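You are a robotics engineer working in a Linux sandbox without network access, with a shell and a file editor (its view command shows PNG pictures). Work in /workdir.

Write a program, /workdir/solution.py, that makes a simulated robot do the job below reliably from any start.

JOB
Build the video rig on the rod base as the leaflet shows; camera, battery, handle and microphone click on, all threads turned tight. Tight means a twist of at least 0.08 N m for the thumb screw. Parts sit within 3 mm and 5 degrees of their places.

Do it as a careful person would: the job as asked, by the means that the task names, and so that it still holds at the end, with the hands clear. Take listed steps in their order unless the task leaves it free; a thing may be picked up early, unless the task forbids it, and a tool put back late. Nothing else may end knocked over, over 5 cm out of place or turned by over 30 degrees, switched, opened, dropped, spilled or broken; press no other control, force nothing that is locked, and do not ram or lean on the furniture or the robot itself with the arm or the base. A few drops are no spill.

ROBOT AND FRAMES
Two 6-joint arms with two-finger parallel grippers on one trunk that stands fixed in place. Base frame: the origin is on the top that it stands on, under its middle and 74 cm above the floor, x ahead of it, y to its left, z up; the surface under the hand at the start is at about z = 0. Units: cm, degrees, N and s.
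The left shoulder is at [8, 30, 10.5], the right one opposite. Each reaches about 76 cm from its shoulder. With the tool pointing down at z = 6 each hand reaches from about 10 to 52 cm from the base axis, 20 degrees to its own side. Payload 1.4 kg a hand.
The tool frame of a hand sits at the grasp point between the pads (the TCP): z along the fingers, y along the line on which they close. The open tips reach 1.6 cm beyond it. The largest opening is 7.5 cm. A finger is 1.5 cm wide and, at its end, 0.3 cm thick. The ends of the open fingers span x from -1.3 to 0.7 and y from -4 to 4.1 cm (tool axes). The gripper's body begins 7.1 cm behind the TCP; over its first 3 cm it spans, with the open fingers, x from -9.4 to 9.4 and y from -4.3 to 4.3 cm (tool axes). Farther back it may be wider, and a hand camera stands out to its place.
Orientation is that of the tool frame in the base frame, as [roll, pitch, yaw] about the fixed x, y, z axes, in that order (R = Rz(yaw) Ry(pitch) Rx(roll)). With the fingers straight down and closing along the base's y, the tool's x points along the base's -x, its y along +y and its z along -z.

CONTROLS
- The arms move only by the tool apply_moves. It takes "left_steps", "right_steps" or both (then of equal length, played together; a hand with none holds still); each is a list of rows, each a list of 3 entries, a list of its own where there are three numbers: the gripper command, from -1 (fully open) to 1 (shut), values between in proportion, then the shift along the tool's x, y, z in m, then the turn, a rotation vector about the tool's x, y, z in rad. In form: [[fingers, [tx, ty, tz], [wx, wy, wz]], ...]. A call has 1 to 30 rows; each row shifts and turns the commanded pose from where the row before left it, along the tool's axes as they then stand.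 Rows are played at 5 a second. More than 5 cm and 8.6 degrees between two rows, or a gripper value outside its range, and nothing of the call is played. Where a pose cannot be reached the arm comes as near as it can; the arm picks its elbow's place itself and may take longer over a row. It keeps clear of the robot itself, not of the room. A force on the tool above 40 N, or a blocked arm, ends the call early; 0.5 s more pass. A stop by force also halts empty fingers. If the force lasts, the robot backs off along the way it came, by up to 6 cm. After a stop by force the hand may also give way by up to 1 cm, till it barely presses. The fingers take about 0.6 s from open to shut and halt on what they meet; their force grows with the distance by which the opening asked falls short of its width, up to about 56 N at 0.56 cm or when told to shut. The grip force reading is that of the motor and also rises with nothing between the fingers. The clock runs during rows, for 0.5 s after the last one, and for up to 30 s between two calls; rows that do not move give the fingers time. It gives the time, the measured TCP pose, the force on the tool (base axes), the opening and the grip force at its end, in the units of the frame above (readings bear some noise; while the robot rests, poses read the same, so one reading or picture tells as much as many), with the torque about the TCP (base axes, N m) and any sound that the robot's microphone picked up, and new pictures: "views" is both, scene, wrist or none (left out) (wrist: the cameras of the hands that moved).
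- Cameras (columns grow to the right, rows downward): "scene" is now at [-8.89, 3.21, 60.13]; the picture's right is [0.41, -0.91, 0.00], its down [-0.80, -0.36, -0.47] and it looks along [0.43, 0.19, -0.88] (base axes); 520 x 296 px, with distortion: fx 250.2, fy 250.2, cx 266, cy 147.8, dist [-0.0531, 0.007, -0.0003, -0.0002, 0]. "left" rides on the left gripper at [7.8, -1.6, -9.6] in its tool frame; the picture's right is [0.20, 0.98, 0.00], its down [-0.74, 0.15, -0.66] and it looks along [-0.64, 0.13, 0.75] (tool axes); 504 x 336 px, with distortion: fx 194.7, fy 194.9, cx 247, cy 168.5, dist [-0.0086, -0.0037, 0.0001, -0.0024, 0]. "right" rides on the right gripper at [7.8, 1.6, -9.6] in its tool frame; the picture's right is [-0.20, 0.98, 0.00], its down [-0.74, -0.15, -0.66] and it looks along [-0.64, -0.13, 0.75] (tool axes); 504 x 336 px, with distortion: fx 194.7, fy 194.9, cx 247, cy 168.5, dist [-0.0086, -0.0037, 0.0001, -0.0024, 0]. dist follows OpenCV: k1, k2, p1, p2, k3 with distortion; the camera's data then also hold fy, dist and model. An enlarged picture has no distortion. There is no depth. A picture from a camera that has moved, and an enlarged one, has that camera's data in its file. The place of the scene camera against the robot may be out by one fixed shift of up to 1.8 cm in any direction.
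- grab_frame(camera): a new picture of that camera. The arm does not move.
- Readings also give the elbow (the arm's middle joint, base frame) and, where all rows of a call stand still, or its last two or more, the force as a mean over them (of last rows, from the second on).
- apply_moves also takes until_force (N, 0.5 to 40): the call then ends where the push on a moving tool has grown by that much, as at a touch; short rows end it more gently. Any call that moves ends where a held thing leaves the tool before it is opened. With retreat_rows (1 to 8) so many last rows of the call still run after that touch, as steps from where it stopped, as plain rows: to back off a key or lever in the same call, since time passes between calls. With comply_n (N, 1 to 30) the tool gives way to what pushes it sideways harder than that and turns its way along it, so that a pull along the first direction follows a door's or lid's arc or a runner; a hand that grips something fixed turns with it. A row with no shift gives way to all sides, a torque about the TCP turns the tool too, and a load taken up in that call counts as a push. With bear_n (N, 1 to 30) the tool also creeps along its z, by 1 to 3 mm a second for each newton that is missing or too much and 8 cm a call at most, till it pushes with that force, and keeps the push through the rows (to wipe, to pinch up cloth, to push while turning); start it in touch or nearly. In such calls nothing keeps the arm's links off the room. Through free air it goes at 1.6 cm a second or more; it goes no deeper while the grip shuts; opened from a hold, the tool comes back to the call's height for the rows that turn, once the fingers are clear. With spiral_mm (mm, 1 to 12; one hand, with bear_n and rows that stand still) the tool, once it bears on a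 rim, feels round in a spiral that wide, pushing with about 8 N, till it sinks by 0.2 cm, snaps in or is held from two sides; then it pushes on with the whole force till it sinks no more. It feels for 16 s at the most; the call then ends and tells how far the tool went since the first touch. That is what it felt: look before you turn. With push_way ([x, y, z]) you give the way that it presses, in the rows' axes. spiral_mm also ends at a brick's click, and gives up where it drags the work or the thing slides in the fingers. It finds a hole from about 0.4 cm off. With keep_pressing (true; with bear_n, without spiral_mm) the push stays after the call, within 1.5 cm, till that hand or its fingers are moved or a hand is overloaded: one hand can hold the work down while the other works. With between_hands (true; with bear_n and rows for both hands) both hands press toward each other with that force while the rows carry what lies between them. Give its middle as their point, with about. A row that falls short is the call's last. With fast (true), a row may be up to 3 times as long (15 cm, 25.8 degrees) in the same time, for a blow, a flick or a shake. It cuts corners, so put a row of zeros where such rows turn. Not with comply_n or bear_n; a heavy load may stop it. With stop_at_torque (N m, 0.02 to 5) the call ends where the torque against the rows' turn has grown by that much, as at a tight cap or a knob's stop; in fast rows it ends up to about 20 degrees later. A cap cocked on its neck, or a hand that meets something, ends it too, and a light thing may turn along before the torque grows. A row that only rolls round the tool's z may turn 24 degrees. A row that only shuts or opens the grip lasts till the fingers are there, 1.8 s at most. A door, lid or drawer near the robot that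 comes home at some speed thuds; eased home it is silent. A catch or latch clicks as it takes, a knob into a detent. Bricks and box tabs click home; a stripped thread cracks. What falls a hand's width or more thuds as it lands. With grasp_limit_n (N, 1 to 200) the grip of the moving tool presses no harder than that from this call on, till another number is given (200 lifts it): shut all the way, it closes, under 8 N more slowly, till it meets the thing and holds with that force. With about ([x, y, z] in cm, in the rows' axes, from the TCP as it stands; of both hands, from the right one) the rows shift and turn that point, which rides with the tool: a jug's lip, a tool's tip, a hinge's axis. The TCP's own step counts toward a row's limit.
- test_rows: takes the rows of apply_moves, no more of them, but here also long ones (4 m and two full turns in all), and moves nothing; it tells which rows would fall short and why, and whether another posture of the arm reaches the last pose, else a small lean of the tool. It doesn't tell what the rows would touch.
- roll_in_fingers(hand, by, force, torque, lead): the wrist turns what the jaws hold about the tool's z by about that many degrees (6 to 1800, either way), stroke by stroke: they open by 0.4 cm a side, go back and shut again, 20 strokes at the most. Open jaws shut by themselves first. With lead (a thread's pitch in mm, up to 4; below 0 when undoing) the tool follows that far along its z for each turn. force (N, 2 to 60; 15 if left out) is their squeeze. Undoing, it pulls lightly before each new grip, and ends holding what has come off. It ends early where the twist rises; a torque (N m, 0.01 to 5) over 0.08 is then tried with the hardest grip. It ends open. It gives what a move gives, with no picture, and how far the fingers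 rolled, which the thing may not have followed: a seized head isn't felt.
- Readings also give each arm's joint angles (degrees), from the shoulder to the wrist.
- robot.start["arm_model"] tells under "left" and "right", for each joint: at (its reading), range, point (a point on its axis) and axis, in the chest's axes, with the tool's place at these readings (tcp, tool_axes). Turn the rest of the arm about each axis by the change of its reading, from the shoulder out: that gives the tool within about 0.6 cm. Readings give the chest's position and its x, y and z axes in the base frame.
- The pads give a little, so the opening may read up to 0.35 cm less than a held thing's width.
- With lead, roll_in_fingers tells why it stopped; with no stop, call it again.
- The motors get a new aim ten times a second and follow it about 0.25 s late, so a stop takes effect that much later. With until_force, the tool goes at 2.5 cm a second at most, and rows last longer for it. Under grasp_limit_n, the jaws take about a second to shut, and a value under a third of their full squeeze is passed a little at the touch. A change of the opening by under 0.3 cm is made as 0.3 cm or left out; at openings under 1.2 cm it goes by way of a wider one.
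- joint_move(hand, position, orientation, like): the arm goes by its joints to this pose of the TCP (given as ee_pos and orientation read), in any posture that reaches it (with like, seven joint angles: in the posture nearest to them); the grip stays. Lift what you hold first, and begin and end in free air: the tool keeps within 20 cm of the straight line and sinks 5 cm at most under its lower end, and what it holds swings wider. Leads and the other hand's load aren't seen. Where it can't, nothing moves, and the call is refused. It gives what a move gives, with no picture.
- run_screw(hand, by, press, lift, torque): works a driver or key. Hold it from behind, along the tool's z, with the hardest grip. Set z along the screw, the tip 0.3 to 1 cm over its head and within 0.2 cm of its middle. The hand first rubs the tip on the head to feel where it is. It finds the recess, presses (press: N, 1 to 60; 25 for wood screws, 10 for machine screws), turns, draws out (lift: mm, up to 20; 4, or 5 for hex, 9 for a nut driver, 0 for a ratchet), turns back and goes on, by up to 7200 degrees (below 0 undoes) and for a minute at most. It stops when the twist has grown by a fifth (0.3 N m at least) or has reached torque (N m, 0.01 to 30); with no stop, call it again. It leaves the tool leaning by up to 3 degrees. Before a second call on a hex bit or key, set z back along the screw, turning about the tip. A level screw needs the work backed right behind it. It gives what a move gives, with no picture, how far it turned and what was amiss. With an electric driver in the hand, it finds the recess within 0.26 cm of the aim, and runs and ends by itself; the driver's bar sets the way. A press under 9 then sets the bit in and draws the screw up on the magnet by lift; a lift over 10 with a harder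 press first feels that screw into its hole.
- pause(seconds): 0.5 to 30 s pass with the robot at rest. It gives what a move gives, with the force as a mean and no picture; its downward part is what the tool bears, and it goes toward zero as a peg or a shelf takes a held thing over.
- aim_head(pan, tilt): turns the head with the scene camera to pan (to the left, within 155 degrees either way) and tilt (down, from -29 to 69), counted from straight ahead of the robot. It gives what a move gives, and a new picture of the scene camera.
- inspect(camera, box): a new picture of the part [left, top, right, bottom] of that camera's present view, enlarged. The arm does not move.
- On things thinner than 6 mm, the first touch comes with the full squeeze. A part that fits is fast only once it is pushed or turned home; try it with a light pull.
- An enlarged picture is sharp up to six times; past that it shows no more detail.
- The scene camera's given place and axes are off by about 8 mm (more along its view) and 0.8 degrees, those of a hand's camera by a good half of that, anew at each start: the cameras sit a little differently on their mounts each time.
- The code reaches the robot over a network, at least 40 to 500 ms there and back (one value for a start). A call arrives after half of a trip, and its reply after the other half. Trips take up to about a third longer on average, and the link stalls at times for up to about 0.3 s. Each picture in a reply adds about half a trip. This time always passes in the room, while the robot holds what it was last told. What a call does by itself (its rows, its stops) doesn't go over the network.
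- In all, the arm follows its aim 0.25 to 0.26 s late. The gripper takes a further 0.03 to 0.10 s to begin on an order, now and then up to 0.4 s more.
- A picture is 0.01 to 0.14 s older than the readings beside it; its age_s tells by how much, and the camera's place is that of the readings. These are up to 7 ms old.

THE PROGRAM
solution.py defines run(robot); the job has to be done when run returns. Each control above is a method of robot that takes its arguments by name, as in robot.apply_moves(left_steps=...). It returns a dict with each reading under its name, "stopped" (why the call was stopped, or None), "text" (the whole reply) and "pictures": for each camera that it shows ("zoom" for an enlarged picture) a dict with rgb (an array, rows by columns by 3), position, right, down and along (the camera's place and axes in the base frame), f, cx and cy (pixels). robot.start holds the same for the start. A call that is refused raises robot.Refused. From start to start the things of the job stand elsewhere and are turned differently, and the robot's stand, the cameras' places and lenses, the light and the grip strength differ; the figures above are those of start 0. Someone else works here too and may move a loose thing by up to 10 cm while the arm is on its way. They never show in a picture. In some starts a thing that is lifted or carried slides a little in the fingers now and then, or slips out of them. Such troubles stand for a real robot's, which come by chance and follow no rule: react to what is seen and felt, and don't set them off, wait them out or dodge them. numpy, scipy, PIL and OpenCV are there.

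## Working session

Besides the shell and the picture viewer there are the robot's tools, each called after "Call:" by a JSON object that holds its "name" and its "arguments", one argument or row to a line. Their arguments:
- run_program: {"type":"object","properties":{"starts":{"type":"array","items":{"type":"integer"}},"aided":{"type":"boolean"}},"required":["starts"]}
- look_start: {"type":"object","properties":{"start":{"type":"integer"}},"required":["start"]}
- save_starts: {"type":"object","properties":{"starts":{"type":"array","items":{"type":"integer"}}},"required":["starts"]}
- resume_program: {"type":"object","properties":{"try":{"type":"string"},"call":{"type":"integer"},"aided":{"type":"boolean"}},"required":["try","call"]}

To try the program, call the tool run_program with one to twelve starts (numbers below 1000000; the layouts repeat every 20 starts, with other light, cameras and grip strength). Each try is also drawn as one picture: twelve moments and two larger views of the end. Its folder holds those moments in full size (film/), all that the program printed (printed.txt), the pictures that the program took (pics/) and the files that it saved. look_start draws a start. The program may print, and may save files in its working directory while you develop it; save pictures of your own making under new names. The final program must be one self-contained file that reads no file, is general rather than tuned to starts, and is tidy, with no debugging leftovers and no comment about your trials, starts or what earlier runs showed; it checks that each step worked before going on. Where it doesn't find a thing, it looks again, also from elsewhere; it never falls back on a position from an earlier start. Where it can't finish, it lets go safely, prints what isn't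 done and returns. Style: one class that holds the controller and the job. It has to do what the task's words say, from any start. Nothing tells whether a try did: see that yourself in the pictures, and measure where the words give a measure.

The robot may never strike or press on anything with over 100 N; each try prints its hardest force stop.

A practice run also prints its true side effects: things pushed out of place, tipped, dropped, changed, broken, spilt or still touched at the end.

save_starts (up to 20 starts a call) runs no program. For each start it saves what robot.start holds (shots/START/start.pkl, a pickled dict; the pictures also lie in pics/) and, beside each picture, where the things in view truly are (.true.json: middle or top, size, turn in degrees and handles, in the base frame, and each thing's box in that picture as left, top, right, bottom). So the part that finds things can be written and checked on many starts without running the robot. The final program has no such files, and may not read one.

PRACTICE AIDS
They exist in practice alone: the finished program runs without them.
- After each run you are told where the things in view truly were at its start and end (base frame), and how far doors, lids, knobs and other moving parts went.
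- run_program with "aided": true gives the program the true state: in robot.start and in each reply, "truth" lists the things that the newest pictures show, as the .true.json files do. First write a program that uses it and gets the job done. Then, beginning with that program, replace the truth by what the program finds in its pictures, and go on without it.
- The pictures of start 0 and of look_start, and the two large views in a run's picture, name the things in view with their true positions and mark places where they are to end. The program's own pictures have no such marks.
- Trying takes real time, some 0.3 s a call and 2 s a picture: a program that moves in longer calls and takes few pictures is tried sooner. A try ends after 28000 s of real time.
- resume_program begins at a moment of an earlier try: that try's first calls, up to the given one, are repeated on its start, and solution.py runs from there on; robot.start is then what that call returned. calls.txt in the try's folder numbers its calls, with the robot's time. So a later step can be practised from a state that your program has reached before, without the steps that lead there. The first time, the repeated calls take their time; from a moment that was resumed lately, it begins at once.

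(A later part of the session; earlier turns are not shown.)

```bash
cd /workdir; cat src/e_move.py src/f_plan.py
```

```text
    # ------------------------------------------------------------ moving

    def obstacles(self, skip=()):
        fixed = [(self.stand, self.values["stand"]), (self.keep_out, np.eye(4)), (self.furniture, np.eye(4))]
        return fixed + [(kind.model, self.pose(name)) for name, kind in self.parts.items() if name not in skip]

    def room(self, hand, joints, opening, skip=(), load=None, cap=1.0, other_arm=True):
        """The least room around an arm, its hand and the points of its load, for each posture."""
        arm, arm_radii, tools = arm_balls(hand, joints)
        arm, tools = carry(self.values["stand"], arm), self.values["stand"] @ tools @ self.values[hand]
        middles, radii = hand_balls(hand, opening)
        points, radii = carry(tools, middles), radii + 0.12 * np.minimum(radii, 3)
        if load is not None:
            points, radii = np.concatenate([points, carry(tools, load)], 1), np.r_[radii, np.zeros(len(load))]
        coarse = (radii > 1) | (np.arange(len(radii)) % 8 == 0)
        between = np.linalg.norm(points[:, coarse, None] - arm[:, None, :10], axis=3)
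        least = (between - radii[coarse, None] - arm_radii[:10]).min((1, 2))
        points = np.concatenate([points, arm[:, 3:]], 1)
        radii = np.broadcast_to(np.r_[radii, arm_radii[3:] + 0.3], points.shape[:2])
        room = np.minimum(points[..., 2] - radii - floor_height(points) - self.headroom, cap)
        if other_arm:
            others, other_radii = self.balls(other_hand(hand))
            near = cdist(points.reshape(-1, 3), others[other_radii > 3]).min(1).reshape(room.shape) < 20
            room[near] = np.minimum(room[near], (cdist(points[near], others) - other_radii).min(1) - radii[near])
        for model, pose in self.obstacles([*skip, self.held(hand)] if other_arm else skip):
            near = np.sum((points - carry(pose, model.middle[None])[0]) ** 2, 2) < (model.radius + radii + cap) ** 2
            room[near] = np.minimum(room[near], gaps(model, carry(inverse(pose), points[near]), radii[near], cap))
        return np.minimum(room.min(1), least)

    def load(self, hand):
        name = self.held(hand)
        return None if name is None else carry(self.values[name], self.parts[name].hull)

    def route(self, hand, goal):
        """Postures that lead to a goal clear of everything; away from both ends the room has to widen."""
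        ends, load, burden = np.array([self.joints(hand), goal]), self.load(hand), self.burden(hand)
        end_tools = skeleton(hand, ends)[2]
        lifted = np.vstack([solve_arm(hand, shifted(end_tools @ frame(-back * Z), up * Z))
                            for back, up in ((0, 3), (2.5, 0), (5, 0), (9, 0), (0, 7), (4, 4), (0, 12))]).clip(LOWER, UPPER)

        def room(joints):
            return self.room(hand, joints, self.opening(hand), (), load, self.margin + 0.1)
        allowed = np.minimum(0.7 * room(ends), room(ends) - 0.05)
        least_leeway = min(leeway_under(hand, ends, *burden).min(), -5) - 1
        for widening, count, scatter in ((0.12, 250, 0.2), (0.05, 400, 0.35), (0.02, 600, 0.5)):
            def free(joints):
                distance, angle = apart(skeleton(hand, joints)[2][:, None], end_tools)
                wanted = np.minimum((allowed + widening * (distance + angle / 8)).min(1), self.margin)
                return (room(joints) >= wanted) & (leeway_under(hand, joints, *burden) > least_leeway)
            blend, height = self.rng.uniform(-0.15, 1.15, (count, 1)).clip(0, 1), self.rng.uniform(0, 1.2, (count, 1))
            nodes = ends[0] + blend * (ends[1] - ends[0])
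            nodes = np.vstack([nodes + height * (raised(nodes) - nodes), np.repeat(lifted, count // 50, 0)])
            nodes = np.vstack([lifted, raised(ends), nodes + scatter * self.rng.standard_normal(nodes.shape)]).clip(LOWER, UPPER)
            path = shortest_way(np.vstack([ends, nodes[free(nodes)]]), free)
            if path is not None:
                return path
        raise RuntimeError(f"no clear way for the {hand} arm")

    def rows(self, hand, path, lags):
        """Rows that aim the motors by some lags beyond true postures, and the motors' last aim."""
        motors, burden = path - self.values[hand + " arm"], self.burden(hand)
        aims = (motors - sag(hand, motors, *burden) - torques(hand, motors, *burden) / STIFFNESS
                + lags + BACKLASH * np.clip(2 * lags / FRICTION_LAG, -1, 1))
        tools = skeleton(hand, np.vstack([self.aims[hand], aims]))[2]
        steps = to_twist(inverse(tools[:-1]) @ tools[1:])
        return [[self.grip[hand], (step[:3] / 100).tolist(), step[3:].tolist()] for step in steps], aims[-1]

    def play(self, orders, **options):
        """Play each hand's rows and keep track of the motors' aims; tells whether a twist ended them."""
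        steps = {hand + "_steps": rows for hand, (rows, _) in orders.items()}
        stopped = self.note(self.robot.apply_moves(**steps, **options))["stopped"]
        for hand, (_, aim) in orders.items():
            self.aims[hand] = self.motors[hand] if stopped else aim
        if stopped and "torque grew" not in stopped:
            raise RuntimeError(f"a move was stopped: {stopped}")
        return bool(stopped)

    def relax(self, *hands, beyond=0.0):
        """Take the aims back to where the arms are, so that they carry their burdens and no longer push."""
        most = max(np.abs(self.lag(hand)).sum() for hand in hands)
        shares = np.linspace(1, 0, min(int(most / 0.04) + 3, 31))[1:, None]
        if most > beyond:
            self.play({hand: self.rows(hand, self.joints(hand) + 0 * shares, shares * self.lag(hand)) for hand in hands})

    def assume_lag(self, hand, lags):
        self.aims[hand] = self.aims[hand] + lags - self.lag(hand)

    def drive(self, hand, path):
        """Go through postures in free air, where each joint that runs trails by its friction."""
        self.relax(hand, beyond=0.06)
        for piece in np.array_split(path, -(-len(path) // 30)):
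            before, anchor, lags = self.motors[hand], self.joints(hand), [self.lag(hand).clip(-FRICTION_LAG, FRICTION_LAG)]
            for joints in piece:
                moving = np.abs(joints - anchor) > np.radians(0.03)
                lags.append(np.where(moving, np.sign(joints - anchor) * FRICTION_LAG, lags[-1]))
                anchor = np.where(moving, joints, anchor)
            self.play({hand: self.rows(hand, piece, np.array(lags[1:]))})
            if self.held(hand) and self.opening(hand) < EMPTY:
                raise RuntimeError(f"the {self.held(hand)} has slipped out of the fingers")
            ran = np.abs(self.motors[hand] - before) > np.radians(0.15)
            self.assume_lag(hand, np.where(ran, lags[-1], self.lag(hand).clip(-1.5 * FRICTION_LAG, 1.5 * FRICTION_LAG)))

    def shake(self, hand, path, strength=2.5, fading=9):
        """Go through postures with a tremble that frees the joints of friction and fades at the end."""
        self.relax(hand, beyond=0.06)
        points, axes, tool = skeleton(hand, path[-1])
        signs = np.array(list(itertools.product((1, -1), repeat=6))) * FRICTION_LAG
        pattern = signs[np.linalg.norm(signs @ np.cross(axes, tool[:3, 3] + 2 * tool[:3, 2] - points), axis=1)[:32].argmin()]
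        path = np.vstack([path] + fading * [path[-1]])
        left = np.arange(len(path))[::-1]
        lags = strength * np.outer(np.minimum(left / fading, 1) * (-1) ** left, pattern)
        for piece in np.array_split(np.arange(len(path)), -(-len(path) // 30)):
            self.play({hand: self.rows(hand, path[piece], lags[piece])})

    def glide(self, hand, postures):
        """Go through postures by the joints, easing in and out of each leg."""
        path = []
        for a, b in zip(postures, postures[1:]):
            tools = skeleton(hand, np.linspace(a, b, 21))[2]
            distance, angle = apart(tools[:-1], tools[1:])
            shares = np.linspace(0, 1, int(20 * 1.5 * max(distance.max() / 4, angle.max() / 7)) + 3)[1:, None]
            path += list(a + (3 * shares ** 2 - 2 * shares ** 3) * (b - a))
        self.drive(hand, np.array(path))

    def travel(self, hand, joints):
        """Go to a posture through free air, with the other arm out of the way."""
        self.park(other_hand(hand))
        self.glide(hand, self.route(hand, joints))

    def idle(self, hand):
        """Whether a hand is empty but still out over the work."""
        return self.held(hand) is None and np.abs(self.joints(hand) - parked(hand)).max() > 0.2

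    def park(self, *hands):
        for hand in filter(self.idle, hands):
            self.glide(hand, self.route(hand, parked(hand)))

    def line(self, hand, tool, step, lean=0.0):
        """Postures along the straight way to a pose of the tool."""
        now = self.pose(hand)
        distance, angle = apart(now, tool)
        shares = np.sin(np.linspace(0, np.pi / 2, int(1.5 * max(distance, angle / 4) / step) + 3)[1:, None])
        path = self.joints_for(hand, now @ from_twist(shares * to_twist(inverse(now) @ tool)), lean)
        if leeway(path).min() < -4:
            raise RuntimeError(f"out of the {hand} arm's reach")
        return path

    def slide(self, hand, tool, step=0.8, lean=0.0):
        self.drive(hand, self.line(hand, tool, step, lean))

    def within_reach(self, hand, tool, lean):
        return self.values["stand"] @ skeleton(hand, self.joints_for(hand, tool, lean))[2] @ self.values[hand]

    def settle(self, hand, tool, tolerance, points=np.zeros((1, 3)), loose=np.zeros(3)):
        """Shake the arm in free air till these points of the tool are in place, less exactly along one way."""
        if max(np.divide(apart(self.pose(hand), tool), (1.5, 3))) > 1:
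            self.slide(hand, tool)
        for attempt in range(5):
            self.shake(hand, self.joints_for(hand, tool[None]))
            self.assume_lag(hand, 0.4 * self.lag(hand).clip(-FRICTION_LAG, FRICTION_LAG))
            errors = carry(self.pose(hand), points) - carry(tool, points)
            if np.linalg.norm(errors - 0.7 * np.outer(errors @ loose, loose), axis=1).max() < tolerance + 0.015 * attempt:
                break

    def set_fingers(self, hand, opening, **options):
        self.grip[hand] = float(np.clip(1 - 2 * opening / WIDEST, -1, 1))
        self.play({hand: ([[self.grip[hand], [0, 0, 0], [0, 0, 0]]], self.aims[hand])}, **options)

    def obscured(self, hand, point, eyes):
        """Which lines of sight to a point the other arm or a thing blocks."""
        spots = (point + np.linspace(0.08, 0.8, 14)[:, None, None] * (eyes - point)).reshape(-1, 3)
        middles, radii = self.balls(other_hand(hand))
        room = [gaps(model, carry(inverse(pose), spots), np.zeros(len(spots)), 1) for model, pose in self.obstacles()
                if np.linalg.norm(carry(pose, model.middle[None]) - point) > 1]
        return (np.min(room + [(cdist(spots, middles) - radii).min(1)], 0).reshape(14, -1) < 0.3).any(0)

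    def peer(self, hand, point, reach, used, across=np.zeros(3)):
        """Bring a hand's camera to a new posture that sees a point from this far, best at right angles to some way."""
        self.park(other_hand(hand))
        yaw, lean, side = np.radians(corners(np.arange(-180, 180, 15), np.arange(-45, 76, 15), (-45, -25, 0, 25, 45))).T
        tools = frame(axes=turn(2, yaw) @ turn(1, np.pi - lean) @ turn(0, side))
        mount = self.values[hand + " camera"]
        gaze = unit(mount[:3, 2] - 0.3 * mount[:3, 1])
        tools[:, :3, 3] = point - tools[:, :3, :3] @ (mount[:3, 3] + reach * gaze)
        joints = self.joints_for(hand, tools)
        gazes, joints = tools[leeway(joints) > 3, :3, :3] @ gaze, joints[leeway(joints) > 3]
        if not len(joints):
            return False
        costs = 4 * np.linalg.norm(gazes + Z, axis=1) + 10 * np.abs(gazes @ across) + 8 * self.obscured(hand, point, point - reach * gazes)
        costs += 0.3 * np.linalg.norm(joints - self.joints(hand), axis=1)
        for other in used:
            costs += 6 * np.exp(-np.linalg.norm(joints - other, axis=1))
        for index in np.argsort(costs):
            if self.room(hand, joints[index:index + 1], self.opening(hand), (), self.load(hand), 5.0) > self.margin + 0.5:
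                self.travel(hand, joints[index])
                used.append(joints[index])
                return True
        return False

    def calibrate(self, hand):
        """Learn the arm's errors from looks at the rod base in different postures."""
        used, seen = [], 0
        for point, reach in (((2, 6), 30), ((0, 0), 25), ((6, 8), 23), ((0, -3), 23), ((0, 5), 22), ((3, 3), 28), ((5, 0), 26), ((0, 0), 32)):
            if not self.peer(hand, np.r_[point, 5] + 3 * SIDE[hand] * Y, reach, used):
                continue
            view = self.take(hand)
            if self.observe(view, "bench", 0.55, 1 if seen else 4):
                seen += 1
                self.observe(view, hand, 0.6, 2)
                self.learn_board(view)
                if seen == 5:
                    return
        if seen < 2:
            raise RuntimeError(f"the {hand} hand's camera did not find the rod base")

    # ------------------------------------------------------------ planning

    def price(self, kind, place, grasps):
        """What each hand, spin and grasp costs at a place, going by the arms' reach and the room over the table."""
        tools = place.pose @ kind.spins[:, None] @ grasps.poses
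        place.reach, place.room = np.full((2, 2) + tools.shape[:2], np.inf)
        place.checked = False
        for side, hand in enumerate(HANDS):
            spins, which = np.nonzero(tools[..., 2, 2] < place.steepness)
            left = np.full(len(spins), np.inf)
            for back, way, lean in ((0, 0, place.lean), (APPROACH, 0, 2 * place.lean), (0, 1, 2 * place.lean)):
                at = shifted(tools[spins, which] @ frame(-back * Z), way * place.way)
                middles = carry(inverse(grasps.poses[which]), kind.model.middle[None])[:, 0]
                left = np.minimum(left, leeway_under(hand, self.joints_for(hand, at, lean), middles, 0 if back else kind.weight))
                spins, which, left = spins[left > 0], which[left > 0], left[left > 0]
            short = -leeway(self.joints_for(hand, tools[spins, which])).clip(max=0)
            middles, radii = hand_balls(hand, kind.opening(grasps.widths[which]))
            points = carry(tools[spins, which], middles)
            place.room[side, spins, which] = np.min(points[..., 2] - radii - floor_height(points), 1, initial=0.5)
            place.reach[side, spins, which] = 3 / (left + 3) + 0.5 * (1 + tools[spins, which, 2, 2]) + 0.15 * short + place.cost

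    def check_room(self, name, place, grasps, skip):
        """Measure how close the arm comes to all other things at a place."""
        place.checked = True
        for side, hand in enumerate(HANDS):
            spins, which = np.nonzero(np.isfinite(place_costs(place)[side]))
            for first in range(0, len(spins), 60):
                some = spins[first:first + 60], which[first:first + 60]
                tools, widths = place.pose @ self.parts[name].spins[some[0]] @ grasps.poses[some[1]], grasps.widths[some[1]]
                poses = [tools @ frame(-back * APPROACH * Z) for back in (0, 0.4, 1)]
                poses += [shifted(tools, share * place.way) for share in (0.5, 1)]
                openings = np.concatenate(3 * [self.parts[name].opening(widths)] + 2 * [widths])
                room = self.room(hand, self.joints_for(hand, np.vstack(poses), 2 * place.lean), openings, [name, *skip], None, 0.5, False)
                place.room[side][some] = room.reshape(5, -1).min(0)

    def crowding(self, kind, pose, obstacles, cap):
        """The room between a part at a pose and each obstacle, up to a cap."""
        points = carry(pose, kind.hull)
        return np.array([gaps(model, carry(inverse(at), points), np.zeros(len(points)), cap).min()
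                         if np.linalg.norm(carry(at, model.middle[None]) - points[0]) < model.radius + 2 * kind.model.radius + cap
                         else cap for model, at in obstacles])

    def free_places(self, name, final=False):
        """Places on the board and the table, away from the rig, to set a part down; at worst the way it is held."""
        kind, obstacles = self.parts[name], self.obstacles([name]) + [(self.building_room, self.pose("base"))]
        spots = corners(np.arange(-17, 19, 1.5), np.arange(-33, 47, 1.5), 0)
        radius = min(kind.model.radius, 4.5)
        spots = spots[floor_height(spots, 0.6 * radius + 1) == floor_height(spots, -0.6 * radius - 1)]
        room = np.min([gaps(model, carry(inverse(pose), spots + 1.5 * Z), np.zeros(len(spots)), 12) for model, pose in obstacles], 0)
        if final:
            room[np.linalg.norm(spots - self.pose(name)[:3, 3], axis=1) < 8] = 0
        rests, places = [(down, kind.unsteady * (down @ Z < -0.9)) for down in kind.rests], []
        if self.parents[name] in HANDS:
            rests.append((self.values[name][2, :3], 12.0))
        while room.max() > radius + 1 and len(places) < 300:
            spot = spots[room.argmax()]
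            room[np.linalg.norm(spots - spot, axis=1) < 8] = 0
            for (down, cost), yaw in itertools.product(rests, np.radians(np.arange(0, 360, 30))):
                axes = turn(2, yaw) @ Rotation.align_vectors([-Z], [down])[0].as_matrix()
                position = (spot - axes @ kind.model.middle) * [1, 1, 0] + (floor_height(spot) - lowest(kind.model, axes)) * Z
                points = carry(frame(position, axes), kind.hull)
                low = points[points[:, 2] < floor_height(spot) + 1.1]
                level = all((floor_height(low, rim) == floor_height(spot)).all() for rim in (0.7, -0.7))
                if level and self.crowding(kind, frame(position, axes), obstacles, 1.5).min() >= 1.5:
                    places.append(make_place(frame(position, axes), final=final, cost=cost + 1.5 * (floor_height(spot) == 0)))
        return places

    def seats(self, name):
        """The part's holders that are free."""
        return [make_place(seat, Z, SEAT_DEPTHS[PARTS[name]]) for seat in SEATS.get(PARTS[name], [])
                if PARTS[name] in SEAT_DEPTHS and self.crowding(self.parts[name], seat, self.obstacles([name])[3:], 0.5).min(initial=1) >= 0.5]

    def plan(self, name, goals, skip=()):
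        """The cheapest moves that bring a part to one of its goals, with a new grasp on the way where needed."""
        kind, holder = self.parts[name], self.parents[name]
        grasps = SimpleNamespace(poses=kind.grasps, widths=kind.widths, costs=kind.costs + self.mishaps.get(name, 0), pairs={})
        if holder in HANDS:
            grasps.poses = np.vstack([kind.grasps, inverse(self.values[name])[None]])
            grasps.widths, grasps.costs = np.r_[kind.widths, self.opening(holder)], np.r_[grasps.costs, 9]
        start = make_place(self.pose(name), Z, 2.0, lean=8)
        self.price(kind, start, grasps)
        if holder in HANDS:
            start.reach[:], start.room[:], start.checked = np.inf, 0.5, True
            start.reach[HANDS.index(holder), 0, -1] = -9
        places, best = [start], None
        for more in (lambda: goals + self.seats(name), lambda: self.free_places(name)):
            for place in more():
                self.price(kind, place, grasps)
                places.append(place)
            best = self.cheapest(name, places, grasps, skip)
            if best and best[-1].total < REGRASP * (min(len(best), 2) + 2) or np.isinf(place_costs(start)).all():
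                break
        return best

    def cheapest(self, name, places, grasps, skip):
        """The best chain of moves from the first place to a final one; room is checked only where it leads.

        The graph's nodes are the places and then the holds: each grasp in the left hand, then in the right.
        """
        spins, count, size = self.parts[name].spins, len(places), len(grasps.poses)
        final = np.flatnonzero([place.final for place in places])
        costs = np.array([place_costs(place).min(1).ravel() for place in places])
        taking = np.tile(grasps.costs, 2) + REGRASP
        while len(final):
            at, hold = np.nonzero(np.isfinite(costs))
            back = at > 0
            graph = csr_matrix((np.r_[costs[at, hold] + taking[hold], costs[at, hold][back]],
                                (np.r_[at, count + hold[back]], np.r_[count + hold, at[back]])), (count + 2 * size,) * 2)
            so_far, before = dijkstra(graph, indices=0, return_predecessors=True)
            to_go, after, _ = dijkstra(graph.T, indices=final, return_predecessors=True, min_only=True)
            passing = self.best_handover(name, grasps, so_far[count:], (to_go[count:] + taking), to_go[0])
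            if passing is None and np.isinf(to_go[0]):
                break
            chain = [0] if passing is None else [count + passing.giving, count + passing.taking]
            while before[chain[0]] >= 0:
                chain.insert(0, before[chain[0]])
            while after[chain[-1]] >= 0:
                chain.append(after[chain[-1]])
            unchecked = [node for node in chain if node < count and not places[node].checked]
            for node in unchecked:
                self.check_room(name, places[node], grasps, skip)
                costs[node] = place_costs(places[node]).min(1).ravel()
            if unchecked:
                continue
            moves = []
            for origin, hold, end in zip(chain, chain[1:], chain[2:]):
                if hold >= count:
                    side, which = divmod(hold - count, size)
                    spin = [spins[place_costs(places[node])[side, :, which].argmin()] if node < count else passing.spin
                            for node in (origin, end)]
                    moves.append(SimpleNamespace(hand=HANDS[side], which=which, grasp=spin[0] @ grasps.poses[which],
                                                 width=grasps.widths[which], to=places[end] if end < count else None,
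                                                 turn=spin[1] @ inverse(spin[0]), total=passing.total if passing else to_go[0]))
            return moves
        return None

    def best_handover(self, name, grasps, so_far, to_go, bound):
        """The cheapest way to pass a part from hand to hand, if it beats a bound."""
        spins, size = self.parts[name].spins, len(grasps.poses)
        spins = spins[::max(1, len(spins) // 8)]
        offers = []
        for side in (0, 1):
            gives, takes = (first * size + np.argsort(costs[first * size:][:size])[:120]
                            for first, costs in ((side, so_far), (1 - side, to_go)))
            give, take, spin = (grid.ravel() for grid in np.meshgrid(gives, takes, np.arange(len(spins))))
            facing_each_other = np.einsum("ni,nij,nj->n", grasps.poses[give % size, :3, 2], spins[spin, :3, :3],
                                          grasps.poses[take % size, :3, 2])
            least = so_far[give] + to_go[take] + HANDOVER + 2 * self.fumbles.count(name) + 1.5 * (facing_each_other + 0.5).clip(0)
            offers.append(np.c_[least, give, take, spin][(facing_each_other < 0.5) & (least < bound)])
        offers, best = np.vstack(offers), None
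        for least, *key in offers[np.argsort(offers[:, 0])[:6000]]:
            if least > bound - 0.3:
                break
            give, take, spin = key = tuple(map(int, key))
            giver, a, b = HANDS[give // size], grasps.poses[give % size], spins[spin] @ grasps.poses[take % size]
            if key not in grasps.pairs:
                widths = grasps.widths[[give % size, take % size]]
                grasps.pairs[key] = [room_between(giver, (a, b), widths, self.parts[name].opening(widths)), None]
            room = grasps.pairs[key][0]
            total = least + 0.5 / min(room, 0.8) - 0.625 if room > 0.25 else np.inf
            if total < bound and grasps.pairs[key][1] is None:
                grasps.pairs[key][1] = self.meeting(name, giver, a, b) is not None
            if total < bound and grasps.pairs[key][1]:
                bound, best = total, SimpleNamespace(giving=give, taking=take, spin=spins[spin], total=total)
        return best

    def meeting(self, name, giver, giving, taking):
        """The giver's posture in which the other hand best comes at a part, given both grasps."""
        kind, hands = self.parts[name], (giver, other_hand(giver))
        rng = np.random.default_rng(0)
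        axes = Rotation.random(8000, rng).as_matrix()
        middles = carry(self.values["stand"], rng.uniform((17, -18, 15), (45, 18, 33), (len(axes), 3)))
        poses = frame(middles - axes @ kind.model.middle, axes)
        left, backs = np.full(len(poses), np.inf), frame(-np.outer((0, APPROACH, 2.2 * APPROACH), Z))
        for (back, weight), (hand, grasp) in itertools.product(zip(backs[::-1], (0, 0, kind.weight)), zip(hands, (giving, taking))):
            joints = self.joints_for(hand, poses @ grasp @ back)
            left = np.minimum(left, leeway_under(hand, joints, self.middle(name, inverse(grasp)), weight))
            poses, left = poses[left > 3], left[left > 3]
        costs = 20 / (left + 5) + 0.04 * carry(poses, kind.model.middle[None])[:, 0, 2]
        costs += sum(2 * (np.abs(self.joints_for(hand, poses @ grasp)[:, 0]) - 0.9).clip(0) for hand, grasp in zip(hands, (giving, taking)))
        for pose in poses[np.argsort(costs)[:25]]:
            joints = [self.joints_for(hand, pose @ grasp @ backs) for hand, grasp in zip(hands, (giving, taking))]
            if room_between_arms(hands, joints) > 2 and all(
                    self.room(hand, at, WIDEST, [name], carry(inverse(grasp), kind.hull), 3.5, False).min() >= 3.5
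                    for hand, at, grasp in zip(hands, joints, (giving, taking))):
                return joints[0][0]
        return None

    def in_the_way(self, name, goal):
        """The loose parts that a part would run into on its way to a goal."""
        others = [other for other in self.loose() if other != name]
        room = [self.crowding(self.parts[name], shifted(goal.pose, share * goal.way),
                              [(self.model(other), self.pose(other)) for other in others], 1.0) for share in (0, 0.5, 1.1)]
        return [other for other, least in zip(others, np.min(room, 0)) if least < 0.6]

    def neighbours(self, name, goal):
        """The loose parts that are near a part or its goal, the nearest first."""
        others = [other for other in self.loose() if other != name]
        room = np.min([self.crowding(self.parts[name], pose, [(self.model(other), self.pose(other)) for other in others], 10)
                       for pose in (self.pose(name), goal.pose, shifted(goal.pose, goal.way))], 0)
        return [others[index] for index in np.argsort(room) if room[index] < 10]
```

```bash
cd /workdir; cat src/g_hands.py
```

```text
    # ------------------------------------------------------------ taking and leaving

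    def regard(self, name, *cameras, carrier=None, least=0.6):
        """Look closely at a part and at what is around it; tells whether the part was seen."""
        views = [self.take(camera, self.outline_of(name, 2.0), 6.0 if camera == "scene" else 3.0) for camera in cameras]
        self.observe_bench(views)
        for other in {carrier, self.parents[name]} & set(PARTS) & set(self.parts):
            self.doubt(other, 0.02, 0.1)
            self.follow(views, other, SLIPS[:1])
        carried = self.parents[name] in HANDS and name not in self.entered
        return self.follow(views, name, SLIPS if carried else SLIPS[:2], least)

    def review(self, name, hand, carrier=None):
        """Look at a part and its place with a hand's camera and the head's; tells whether the part was seen."""
        self.observe_bench([self.take(hand)])
        return self.regard(name, hand, "scene", carrier=carrier)

    def confirm(self, name):
        """Look at a part with the free hands' cameras, from several sides if need be; tells whether it was seen."""
        middle, used = self.middle(name), []
        for hand in sorted(2 * HANDS, key=lambda hand: SIDE[hand] * (self.values["stand"][1, 3] - middle[1])):
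            if self.held(hand) is None and self.peer(hand, middle, 23, used) and self.regard(name, hand, "scene", least=0.7):
                return True
        self.park(*HANDS)
        return self.regard(name, "scene", least=0.75)

    def seize(self, name, move):
        """Close a hand on a part."""
        hand, kind = move.hand, self.parts[name]

        def tool(back):
            return self.pose(name) @ move.grasp @ frame(-back * Z)
        self.set_fingers(hand, kind.opening(move.width))
        self.travel(hand, self.joints_for(hand, tool(APPROACH), 16))
        for back in (2.0, 0.0):
            self.doubt(name, 0.1, 0.5)
            before = tool(0)
            if not self.regard(name, hand, *{self.parents[name]} & set(HANDS)) or max(np.divide(apart(before, tool(0)), (1.5, 20))) > 1:
                raise RuntimeError(f"the {name} is not where it was")
            self.slide(hand, self.within_reach(hand, tool(back), 8), 0.6, 16)
        self.settle(hand, self.within_reach(hand, tool(0), 8), 0.1)
        self.set_fingers(hand, 0, grasp_limit_n=200)
        if self.opening(hand) < EMPTY or abs(self.opening(hand) + 0.1 - move.width) > 0.3 + 0.05 * move.width:
            self.set_fingers(hand, kind.opening(move.width))
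            raise RuntimeError(f"the fingers did not close on the {name}")
        self.attach(name, hand)
        offset = to_twist(self.values[name] @ move.grasp) * [1, 0, 1, 0, 1, 0]
        self.add(name, hand, from_twist(offset) @ inverse(move.grasp), looseness(kind, np.eye(4), 0.12, 2.5))

    def pick(self, name, move):
        """Take a part from where it lies or from the other hand."""
        giver = self.parents[name]
        self.seize(name, move)
        if giver in HANDS:
            self.relax(*HANDS)
            self.set_fingers(giver, self.parts[name].opening(self.opening(giver) + 0.1))
            self.withdraw(giver)
        else:
            self.relax(move.hand)
            self.slide(move.hand, shifted(self.pose(move.hand), 3.5 * Z), 0.6, 16)
        self.doubt(name, 0.1, 1.5)
        self.regard(name, move.hand, giver if giver in HANDS else "scene")

    def withdraw(self, hand):
        self.slide(hand, self.pose(hand) @ frame(-APPROACH * Z), 0.8, 16)

    def hand_over(self, name, move):
        """Hold a part out and take it with the other hand."""
        giver = self.parents[name]
        self.travel(giver, self.meeting(name, giver, inverse(self.values[name]), move.grasp))
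        self.doubt(name, 0.15, 2.5)
        self.regard(name, giver, "scene")
        self.pick(name, move)

    def short_of(self, place, gap):
        """The pose of a part that is so many cm short of a place."""
        return self.pose(place.carrier) @ shifted(place.offset, gap * place.out)

    def gap(self, name, place):
        """How many cm a part is short of a place."""
        return (self.middle(name, self.relation(name, place.carrier)[0]) - self.middle(name, place.offset)) @ place.out

    def tool_at(self, name, place, gap, aside=np.zeros(3)):
        """The tool's pose that sets a held part straight before its place, which is near by."""
        if apart(self.pose(name), self.short_of(place, gap))[1] > 12:
            raise RuntimeError(f"the {name} has turned in the fingers")
        return shifted(self.short_of(place, gap), aside) @ inverse(self.values[name])

    def front(self, name, place):
        """The points of a part that go first into a place."""
        points = self.model(name).points
        ahead = points @ (place.out @ place.offset[:3, :3])
        return points[ahead < ahead.min() + 0.3]

    def line_up(self, name, place, gap, tolerance, aside=np.zeros(3)):
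        """Bring the front of a held part right before its opening."""
        self.settle(self.parents[name], self.tool_at(name, place, place.depth + gap, aside), tolerance,
                    carry(self.values[name], self.front(name, place)), place.out)

    def advance(self, name, place, gap, step, aside=np.zeros(3)):
        """Ease a held part toward its place, and give the gap that is left."""
        hand = self.parents[name]
        self.shake(hand, self.line(hand, self.tool_at(name, place, gap, aside), step), 1.4, 5)
        return self.gap(name, place)

    def present(self, name, place):
        """Carry a part to just before its place; tells whether it still lies in the fingers as planned."""
        hand, hold = self.parents[name], inverse(self.values[name])
        self.travel(hand, self.joints_for(hand, self.short_of(place, place.depth + 1.5) @ hold))
        self.doubt(name, 0.15, 2.5)
        self.review(name, hand, place.carrier)
        if max(np.divide(apart(hold, inverse(self.values[name])), (0.6, 6))) > 1:
            return False
        self.line_up(name, place, 0.7, 1.0)
        if not self.review(name, hand, place.carrier) and place.depth:
            raise RuntimeError(f"the {name} is not to be seen in the fingers")
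        return True

    def look_across(self, name, place):
        """Have the other hand's camera look at a part and its opening from the side."""
        hand = self.parents[name]
        point = carry(self.pose(name), self.front(name, place)).mean(0)
        if self.peer(other_hand(hand), point, 23, [], unit(point - self.pose(hand + " camera")[:3, 3])):
            self.observe_bench([self.take(other_hand(hand))])
            self.regard(name, other_hand(hand), hand, "scene", carrier=place.carrier)
            self.park(other_hand(hand))

    def enter(self, name, place):
        """Ease the front of a held part into its opening; where it catches, look again and try beside that."""
        hand, first = self.parents[name], unit(np.cross(place.out, X))
        for attempt, radius in enumerate(3 * [0] + 3 * [0.13] + 3 * [0.2]):
            angle = np.radians(120 * attempt + 60 * (attempt // 6))
            aside = radius * (np.cos(angle) * first + np.sin(angle) * np.cross(place.out, first))
            self.line_up(name, place, 0.35, 0.06, aside)
            if self.advance(name, place, place.depth - 0.65, 0.2, aside) < place.depth - min(0.3, place.depth / 4):
                return
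            self.relax(hand)
            self.doubt(name, 0.05, 1.5)
            self.review(name, hand, place.carrier)
            self.slide(hand, self.tool_at(name, place, place.depth + 0.5), 0.4)
            if attempt in (1, 4):
                self.doubt(name, 0.1, 1.0)
                self.look_across(name, place)
        raise RuntimeError(f"the {name} did not go in")

    def put(self, name, move):
        """Set a held part down at a place, or fit it there; tells whether it got so far."""
        self.relabel(name, move.turn)
        move.grasp = move.turn @ move.grasp
        if not self.present(name, move.to):
            return False
        if move.to.depth:
            self.enter(name, move.to)
        if move.to.step:
            self.entered[name] = move
        self.finish(name, move.to)
        self.leave(name, move)
        return True

    def finish(self, name, place, allowance=0.0):
        """Take a part that has entered its place the rest of the way."""
        kind = PARTS[name] if place.step else None
        if kind == "screw":
            return self.screw_in(name, place)
        if place.depth > 2:
            self.deepen(name, place)
        if kind in ("support", "hood"):
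            aim = allowance
            for _ in range(5):
                self.advance(name, place, aim, 0.4)
                self.doubt(name, 0.03, 0.3)
                self.regard(name, self.parents[name], "scene")
                if abs(self.gap(name, place) - allowance) < 0.07:
                    break
                aim = np.clip(aim - self.gap(name, place) + allowance, allowance - 1, allowance + 1)
        else:
            self.advance(name, place, -0.8 if kind == "rod" else -0.3 if place.depth else -0.45, 0.5)

    def deepen(self, name, place):
        """Feed a part in bit by bit; where it sticks, ease off and see how it lies."""
        hand = self.parents[name]
        if PARTS[name] in ("green", "orange"):
            self.set_fingers(hand, 0, grasp_limit_n=6)
        for _ in range(12):
            aim = max(self.gap(name, place) - 1.3, 0)
            if self.advance(name, place, aim, 0.4) > aim + 0.6:
                self.relax(hand)
                self.doubt(name, 0.1, 2.0)
                self.review(name, hand, place.carrier)
                self.advance(name, place, min(self.gap(name, place) + 0.5, place.depth - 0.6), 0.3)
            elif aim < 0.4:
                return
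        raise RuntimeError(f"the {name} sticks")

    def release(self, name, place):
        """Take it that a part now rests at a place, where it may have sunk in."""
        gap = min(self.gap(name, place), 0.2 if place.out[2] else np.inf)
        pose = shifted(place.offset, gap * place.out)
        play = (0.04 + 0.2 * place.out, 0.7) if place.depth > 2 else (0.15, 2.5)
        self.add(name, place.carrier, pose, looseness(self.parts[name], pose, *play))

    def leave(self, name, move):
        """Let go of a part at its place and see where it has come to rest."""
        hand = move.hand
        if self.held(hand):
            self.release(name, move.to)
            self.relax(hand)
            self.set_fingers(hand, 0, grasp_limit_n=3)
            self.set_fingers(hand, self.parts[name].opening(move.width))
        self.withdraw(hand)
        if not self.review(name, hand):
            raise RuntimeError(f"the {name} did not stay where it was put")
        if not move.to.depth:
            self.ground(name)

    # ------------------------------------------------------------ fastening

    def screw_in(self, name, place):
        """Run a thumb screw down stroke by stroke, then have its twist measured."""
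        hand, kind = self.parents[name], self.parts[name]
        turns = frame(axes=turn(2, np.radians(np.arange(0, 360, 7.5))) @ turn(1, np.pi))
        for stroke in range(30):
            seat = self.short_of(place, 0)[:3, 3]
            middle = seat * [1, 1, 0] + (self.pose(name)[2, 3] + 1.85) * Z
            postures = self.joints_for(hand, shifted(turns, middle))
            order = np.argsort(postures[:, 5])
            free = (leeway(postures[order]) > 3) & (self.room(hand, postures[order], 3.0, [name]) > 0.3)
            now = np.abs(postures[order, 5] - self.joints(hand)[5]).argmin()
            free[now] = True
            order = order[free & (np.cumsum(~free) == np.cumsum(~free)[now])][:30]
            self.drive(hand, postures[order][postures[order, 5] <= self.joints(hand)[5] + 0.07][::-1])
            self.set_fingers(hand, 0, grasp_limit_n=20)
            path = self.joints_for(hand, shifted(turns[order], middle - np.outer(np.linspace(0.1, 0.25, len(order)), Z)))
            rows = self.rows(hand, path, np.sign(np.gradient(path, axis=0)) * FRICTION_LAG)
            resisted = self.play({hand: rows}, stop_at_torque=0.1) or self.lag(hand)[5] > np.radians(1)
            if stroke == 0:
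                self.add(name, "base", shifted(place.offset, (middle - seat - 1.85) * Z), looseness(kind, np.eye(4), 0.05, 2))
            self.set_fingers(hand, 3.0)
            self.doubt(name, 0.1, 2.5)
            if not self.regard(name, hand):
                raise RuntimeError(f"the {name} is not in its hole")
            if self.gap(name, place) < (0.15 if resisted else 0) and self.tighten(hand, postures[order]):
                return self.tight.add(name)
        raise RuntimeError(f"the {name} did not come tight")

    def tighten(self, hand, postures):
        """Tells whether the twist rose well above what counts as tight."""
        now = np.abs(postures[:, 5] - self.joints(hand)[5]).argmin()
        self.drive(hand, postures[np.linspace(now, len(postures) // 3, abs(now - len(postures) // 3) + 1).astype(int)])
        self.settle(hand, self.values["stand"] @ skeleton(hand, postures[len(postures) // 3])[2] @ self.values[hand], 0.1)
        reply = self.note(self.robot.roll_in_fingers(hand=hand, by=120, force=15, torque=0.14, lead=0.8))
        self.aims[hand] = self.motors[hand]
        self.set_fingers(hand, 3.0, grasp_limit_n=200)
        return "rose to the torque" in (reply["stopped"] or "")

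    def pressing_pose(self, name, spot, opening, tried):
        """The hand and the tool's pose that press on a spot with the least bending of the arm."""
        yaw, lean, side = np.radians(corners(np.arange(-180, 180, 15), np.arange(-45, 46, 5), np.arange(-45, 46, 5))).T
        axes = turn(2, yaw) @ turn(1, np.pi - lean) @ turn(0, side)
        if opening:
            axes = axes[np.abs(axes[:, :, 1] @ self.pose(name)[:3, 0]) > 0.995]
        tools, offers = frame(spot - axes @ FINGERTIP, axes), []
        for hand in HANDS:
            joints, above = self.joints_for(hand, tools), self.joints_for(hand, shifted(tools, 2.5 * Z))
            lags = lags_for(hand, joints, 30)
            costs = np.degrees(np.abs(lags).max(1)) + 40 * (1 + axes[:, 2, 2])
            costs += 2 * np.linalg.norm(above - self.joints(hand), axis=1) + 30 * tried.count(hand)
            order = np.argsort(costs)
            order = order[np.min([leeway(at[order]) for at in (joints, above, joints + lags)], 0) > 0.5][:150]
            if len(order):
                clear = ((self.room(hand, joints[order], opening, [name], None, 1.0, False) > 0.6)
                         & (self.room(hand, self.joints_for(hand, shifted(tools[order], 0.4 * Z)), opening, (), None, 1.0, False) > 0.1))
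                offers += [(costs[index], hand, tools[index]) for index in order[clear][:1]]
        if not offers:
            raise RuntimeError(f"no way to press on the {name}")
        return min(offers, key=lambda offer: offer[0])[1:]

    def clicked(self, name):
        """Whether as many snaps have been heard as there are parts that click on, up to this one."""
        return self.snaps > list(PRESS_POINTS).index(name)

    def click(self, name, tried):
        """Press a part straight down with the fingertips, harder and harder, till it is heard to snap."""
        point, opening = PRESS_POINTS[name]
        hand, tool = self.pressing_pose(name, carry(self.pose(name), np.array([point]))[0], opening, tried)
        tried.append(hand)
        held_at = inverse(self.pose(name)) @ tool
        self.travel(hand, self.joints_for(hand, shifted(tool, 2.5 * Z)))
        self.set_fingers(hand, opening, grasp_limit_n=200)
        self.review(name, hand)
        tool = self.pose(name) @ held_at
        self.settle(hand, shifted(tool, 0.6 * Z), 0.1, FINGERTIP[None], Z)
        self.shake(hand, self.line(hand, shifted(tool, -0.8 * Z), 0.3), 1.4, 5)
        posture, touch, force = self.joints(hand), self.pose(hand), 4
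        while not self.clicked(name) and force < 34 and np.linalg.norm((self.pose(hand) - touch)[:2, 3]) < 1.0:
            self.push(hand, posture, np.r_[np.linspace(force, force + 5, 4), 2 * [force + 5]])
            force += 5
        self.push(hand, posture, np.linspace(force, 0, 8))
        self.slide(hand, shifted(self.pose(hand), 2.5 * Z), 0.6, 16)
        self.doubt(name, 0.15, 1.0)
        if not self.review(name, hand) and not self.clicked(name):
            raise RuntimeError(f"the {name} did not stay on its seat")

    def push(self, hand, posture, forces):
        lags = np.outer(forces, lags_for(hand, posture, 1))
        lags *= np.minimum(1, np.where(lags > 0, UPPER - posture, posture - LOWER).clip(0.01) / np.abs(lags).clip(1e-6)).min(1)[:, None]
        self.play({hand: self.rows(hand, np.array(len(forces) * [posture]), lags)})
```

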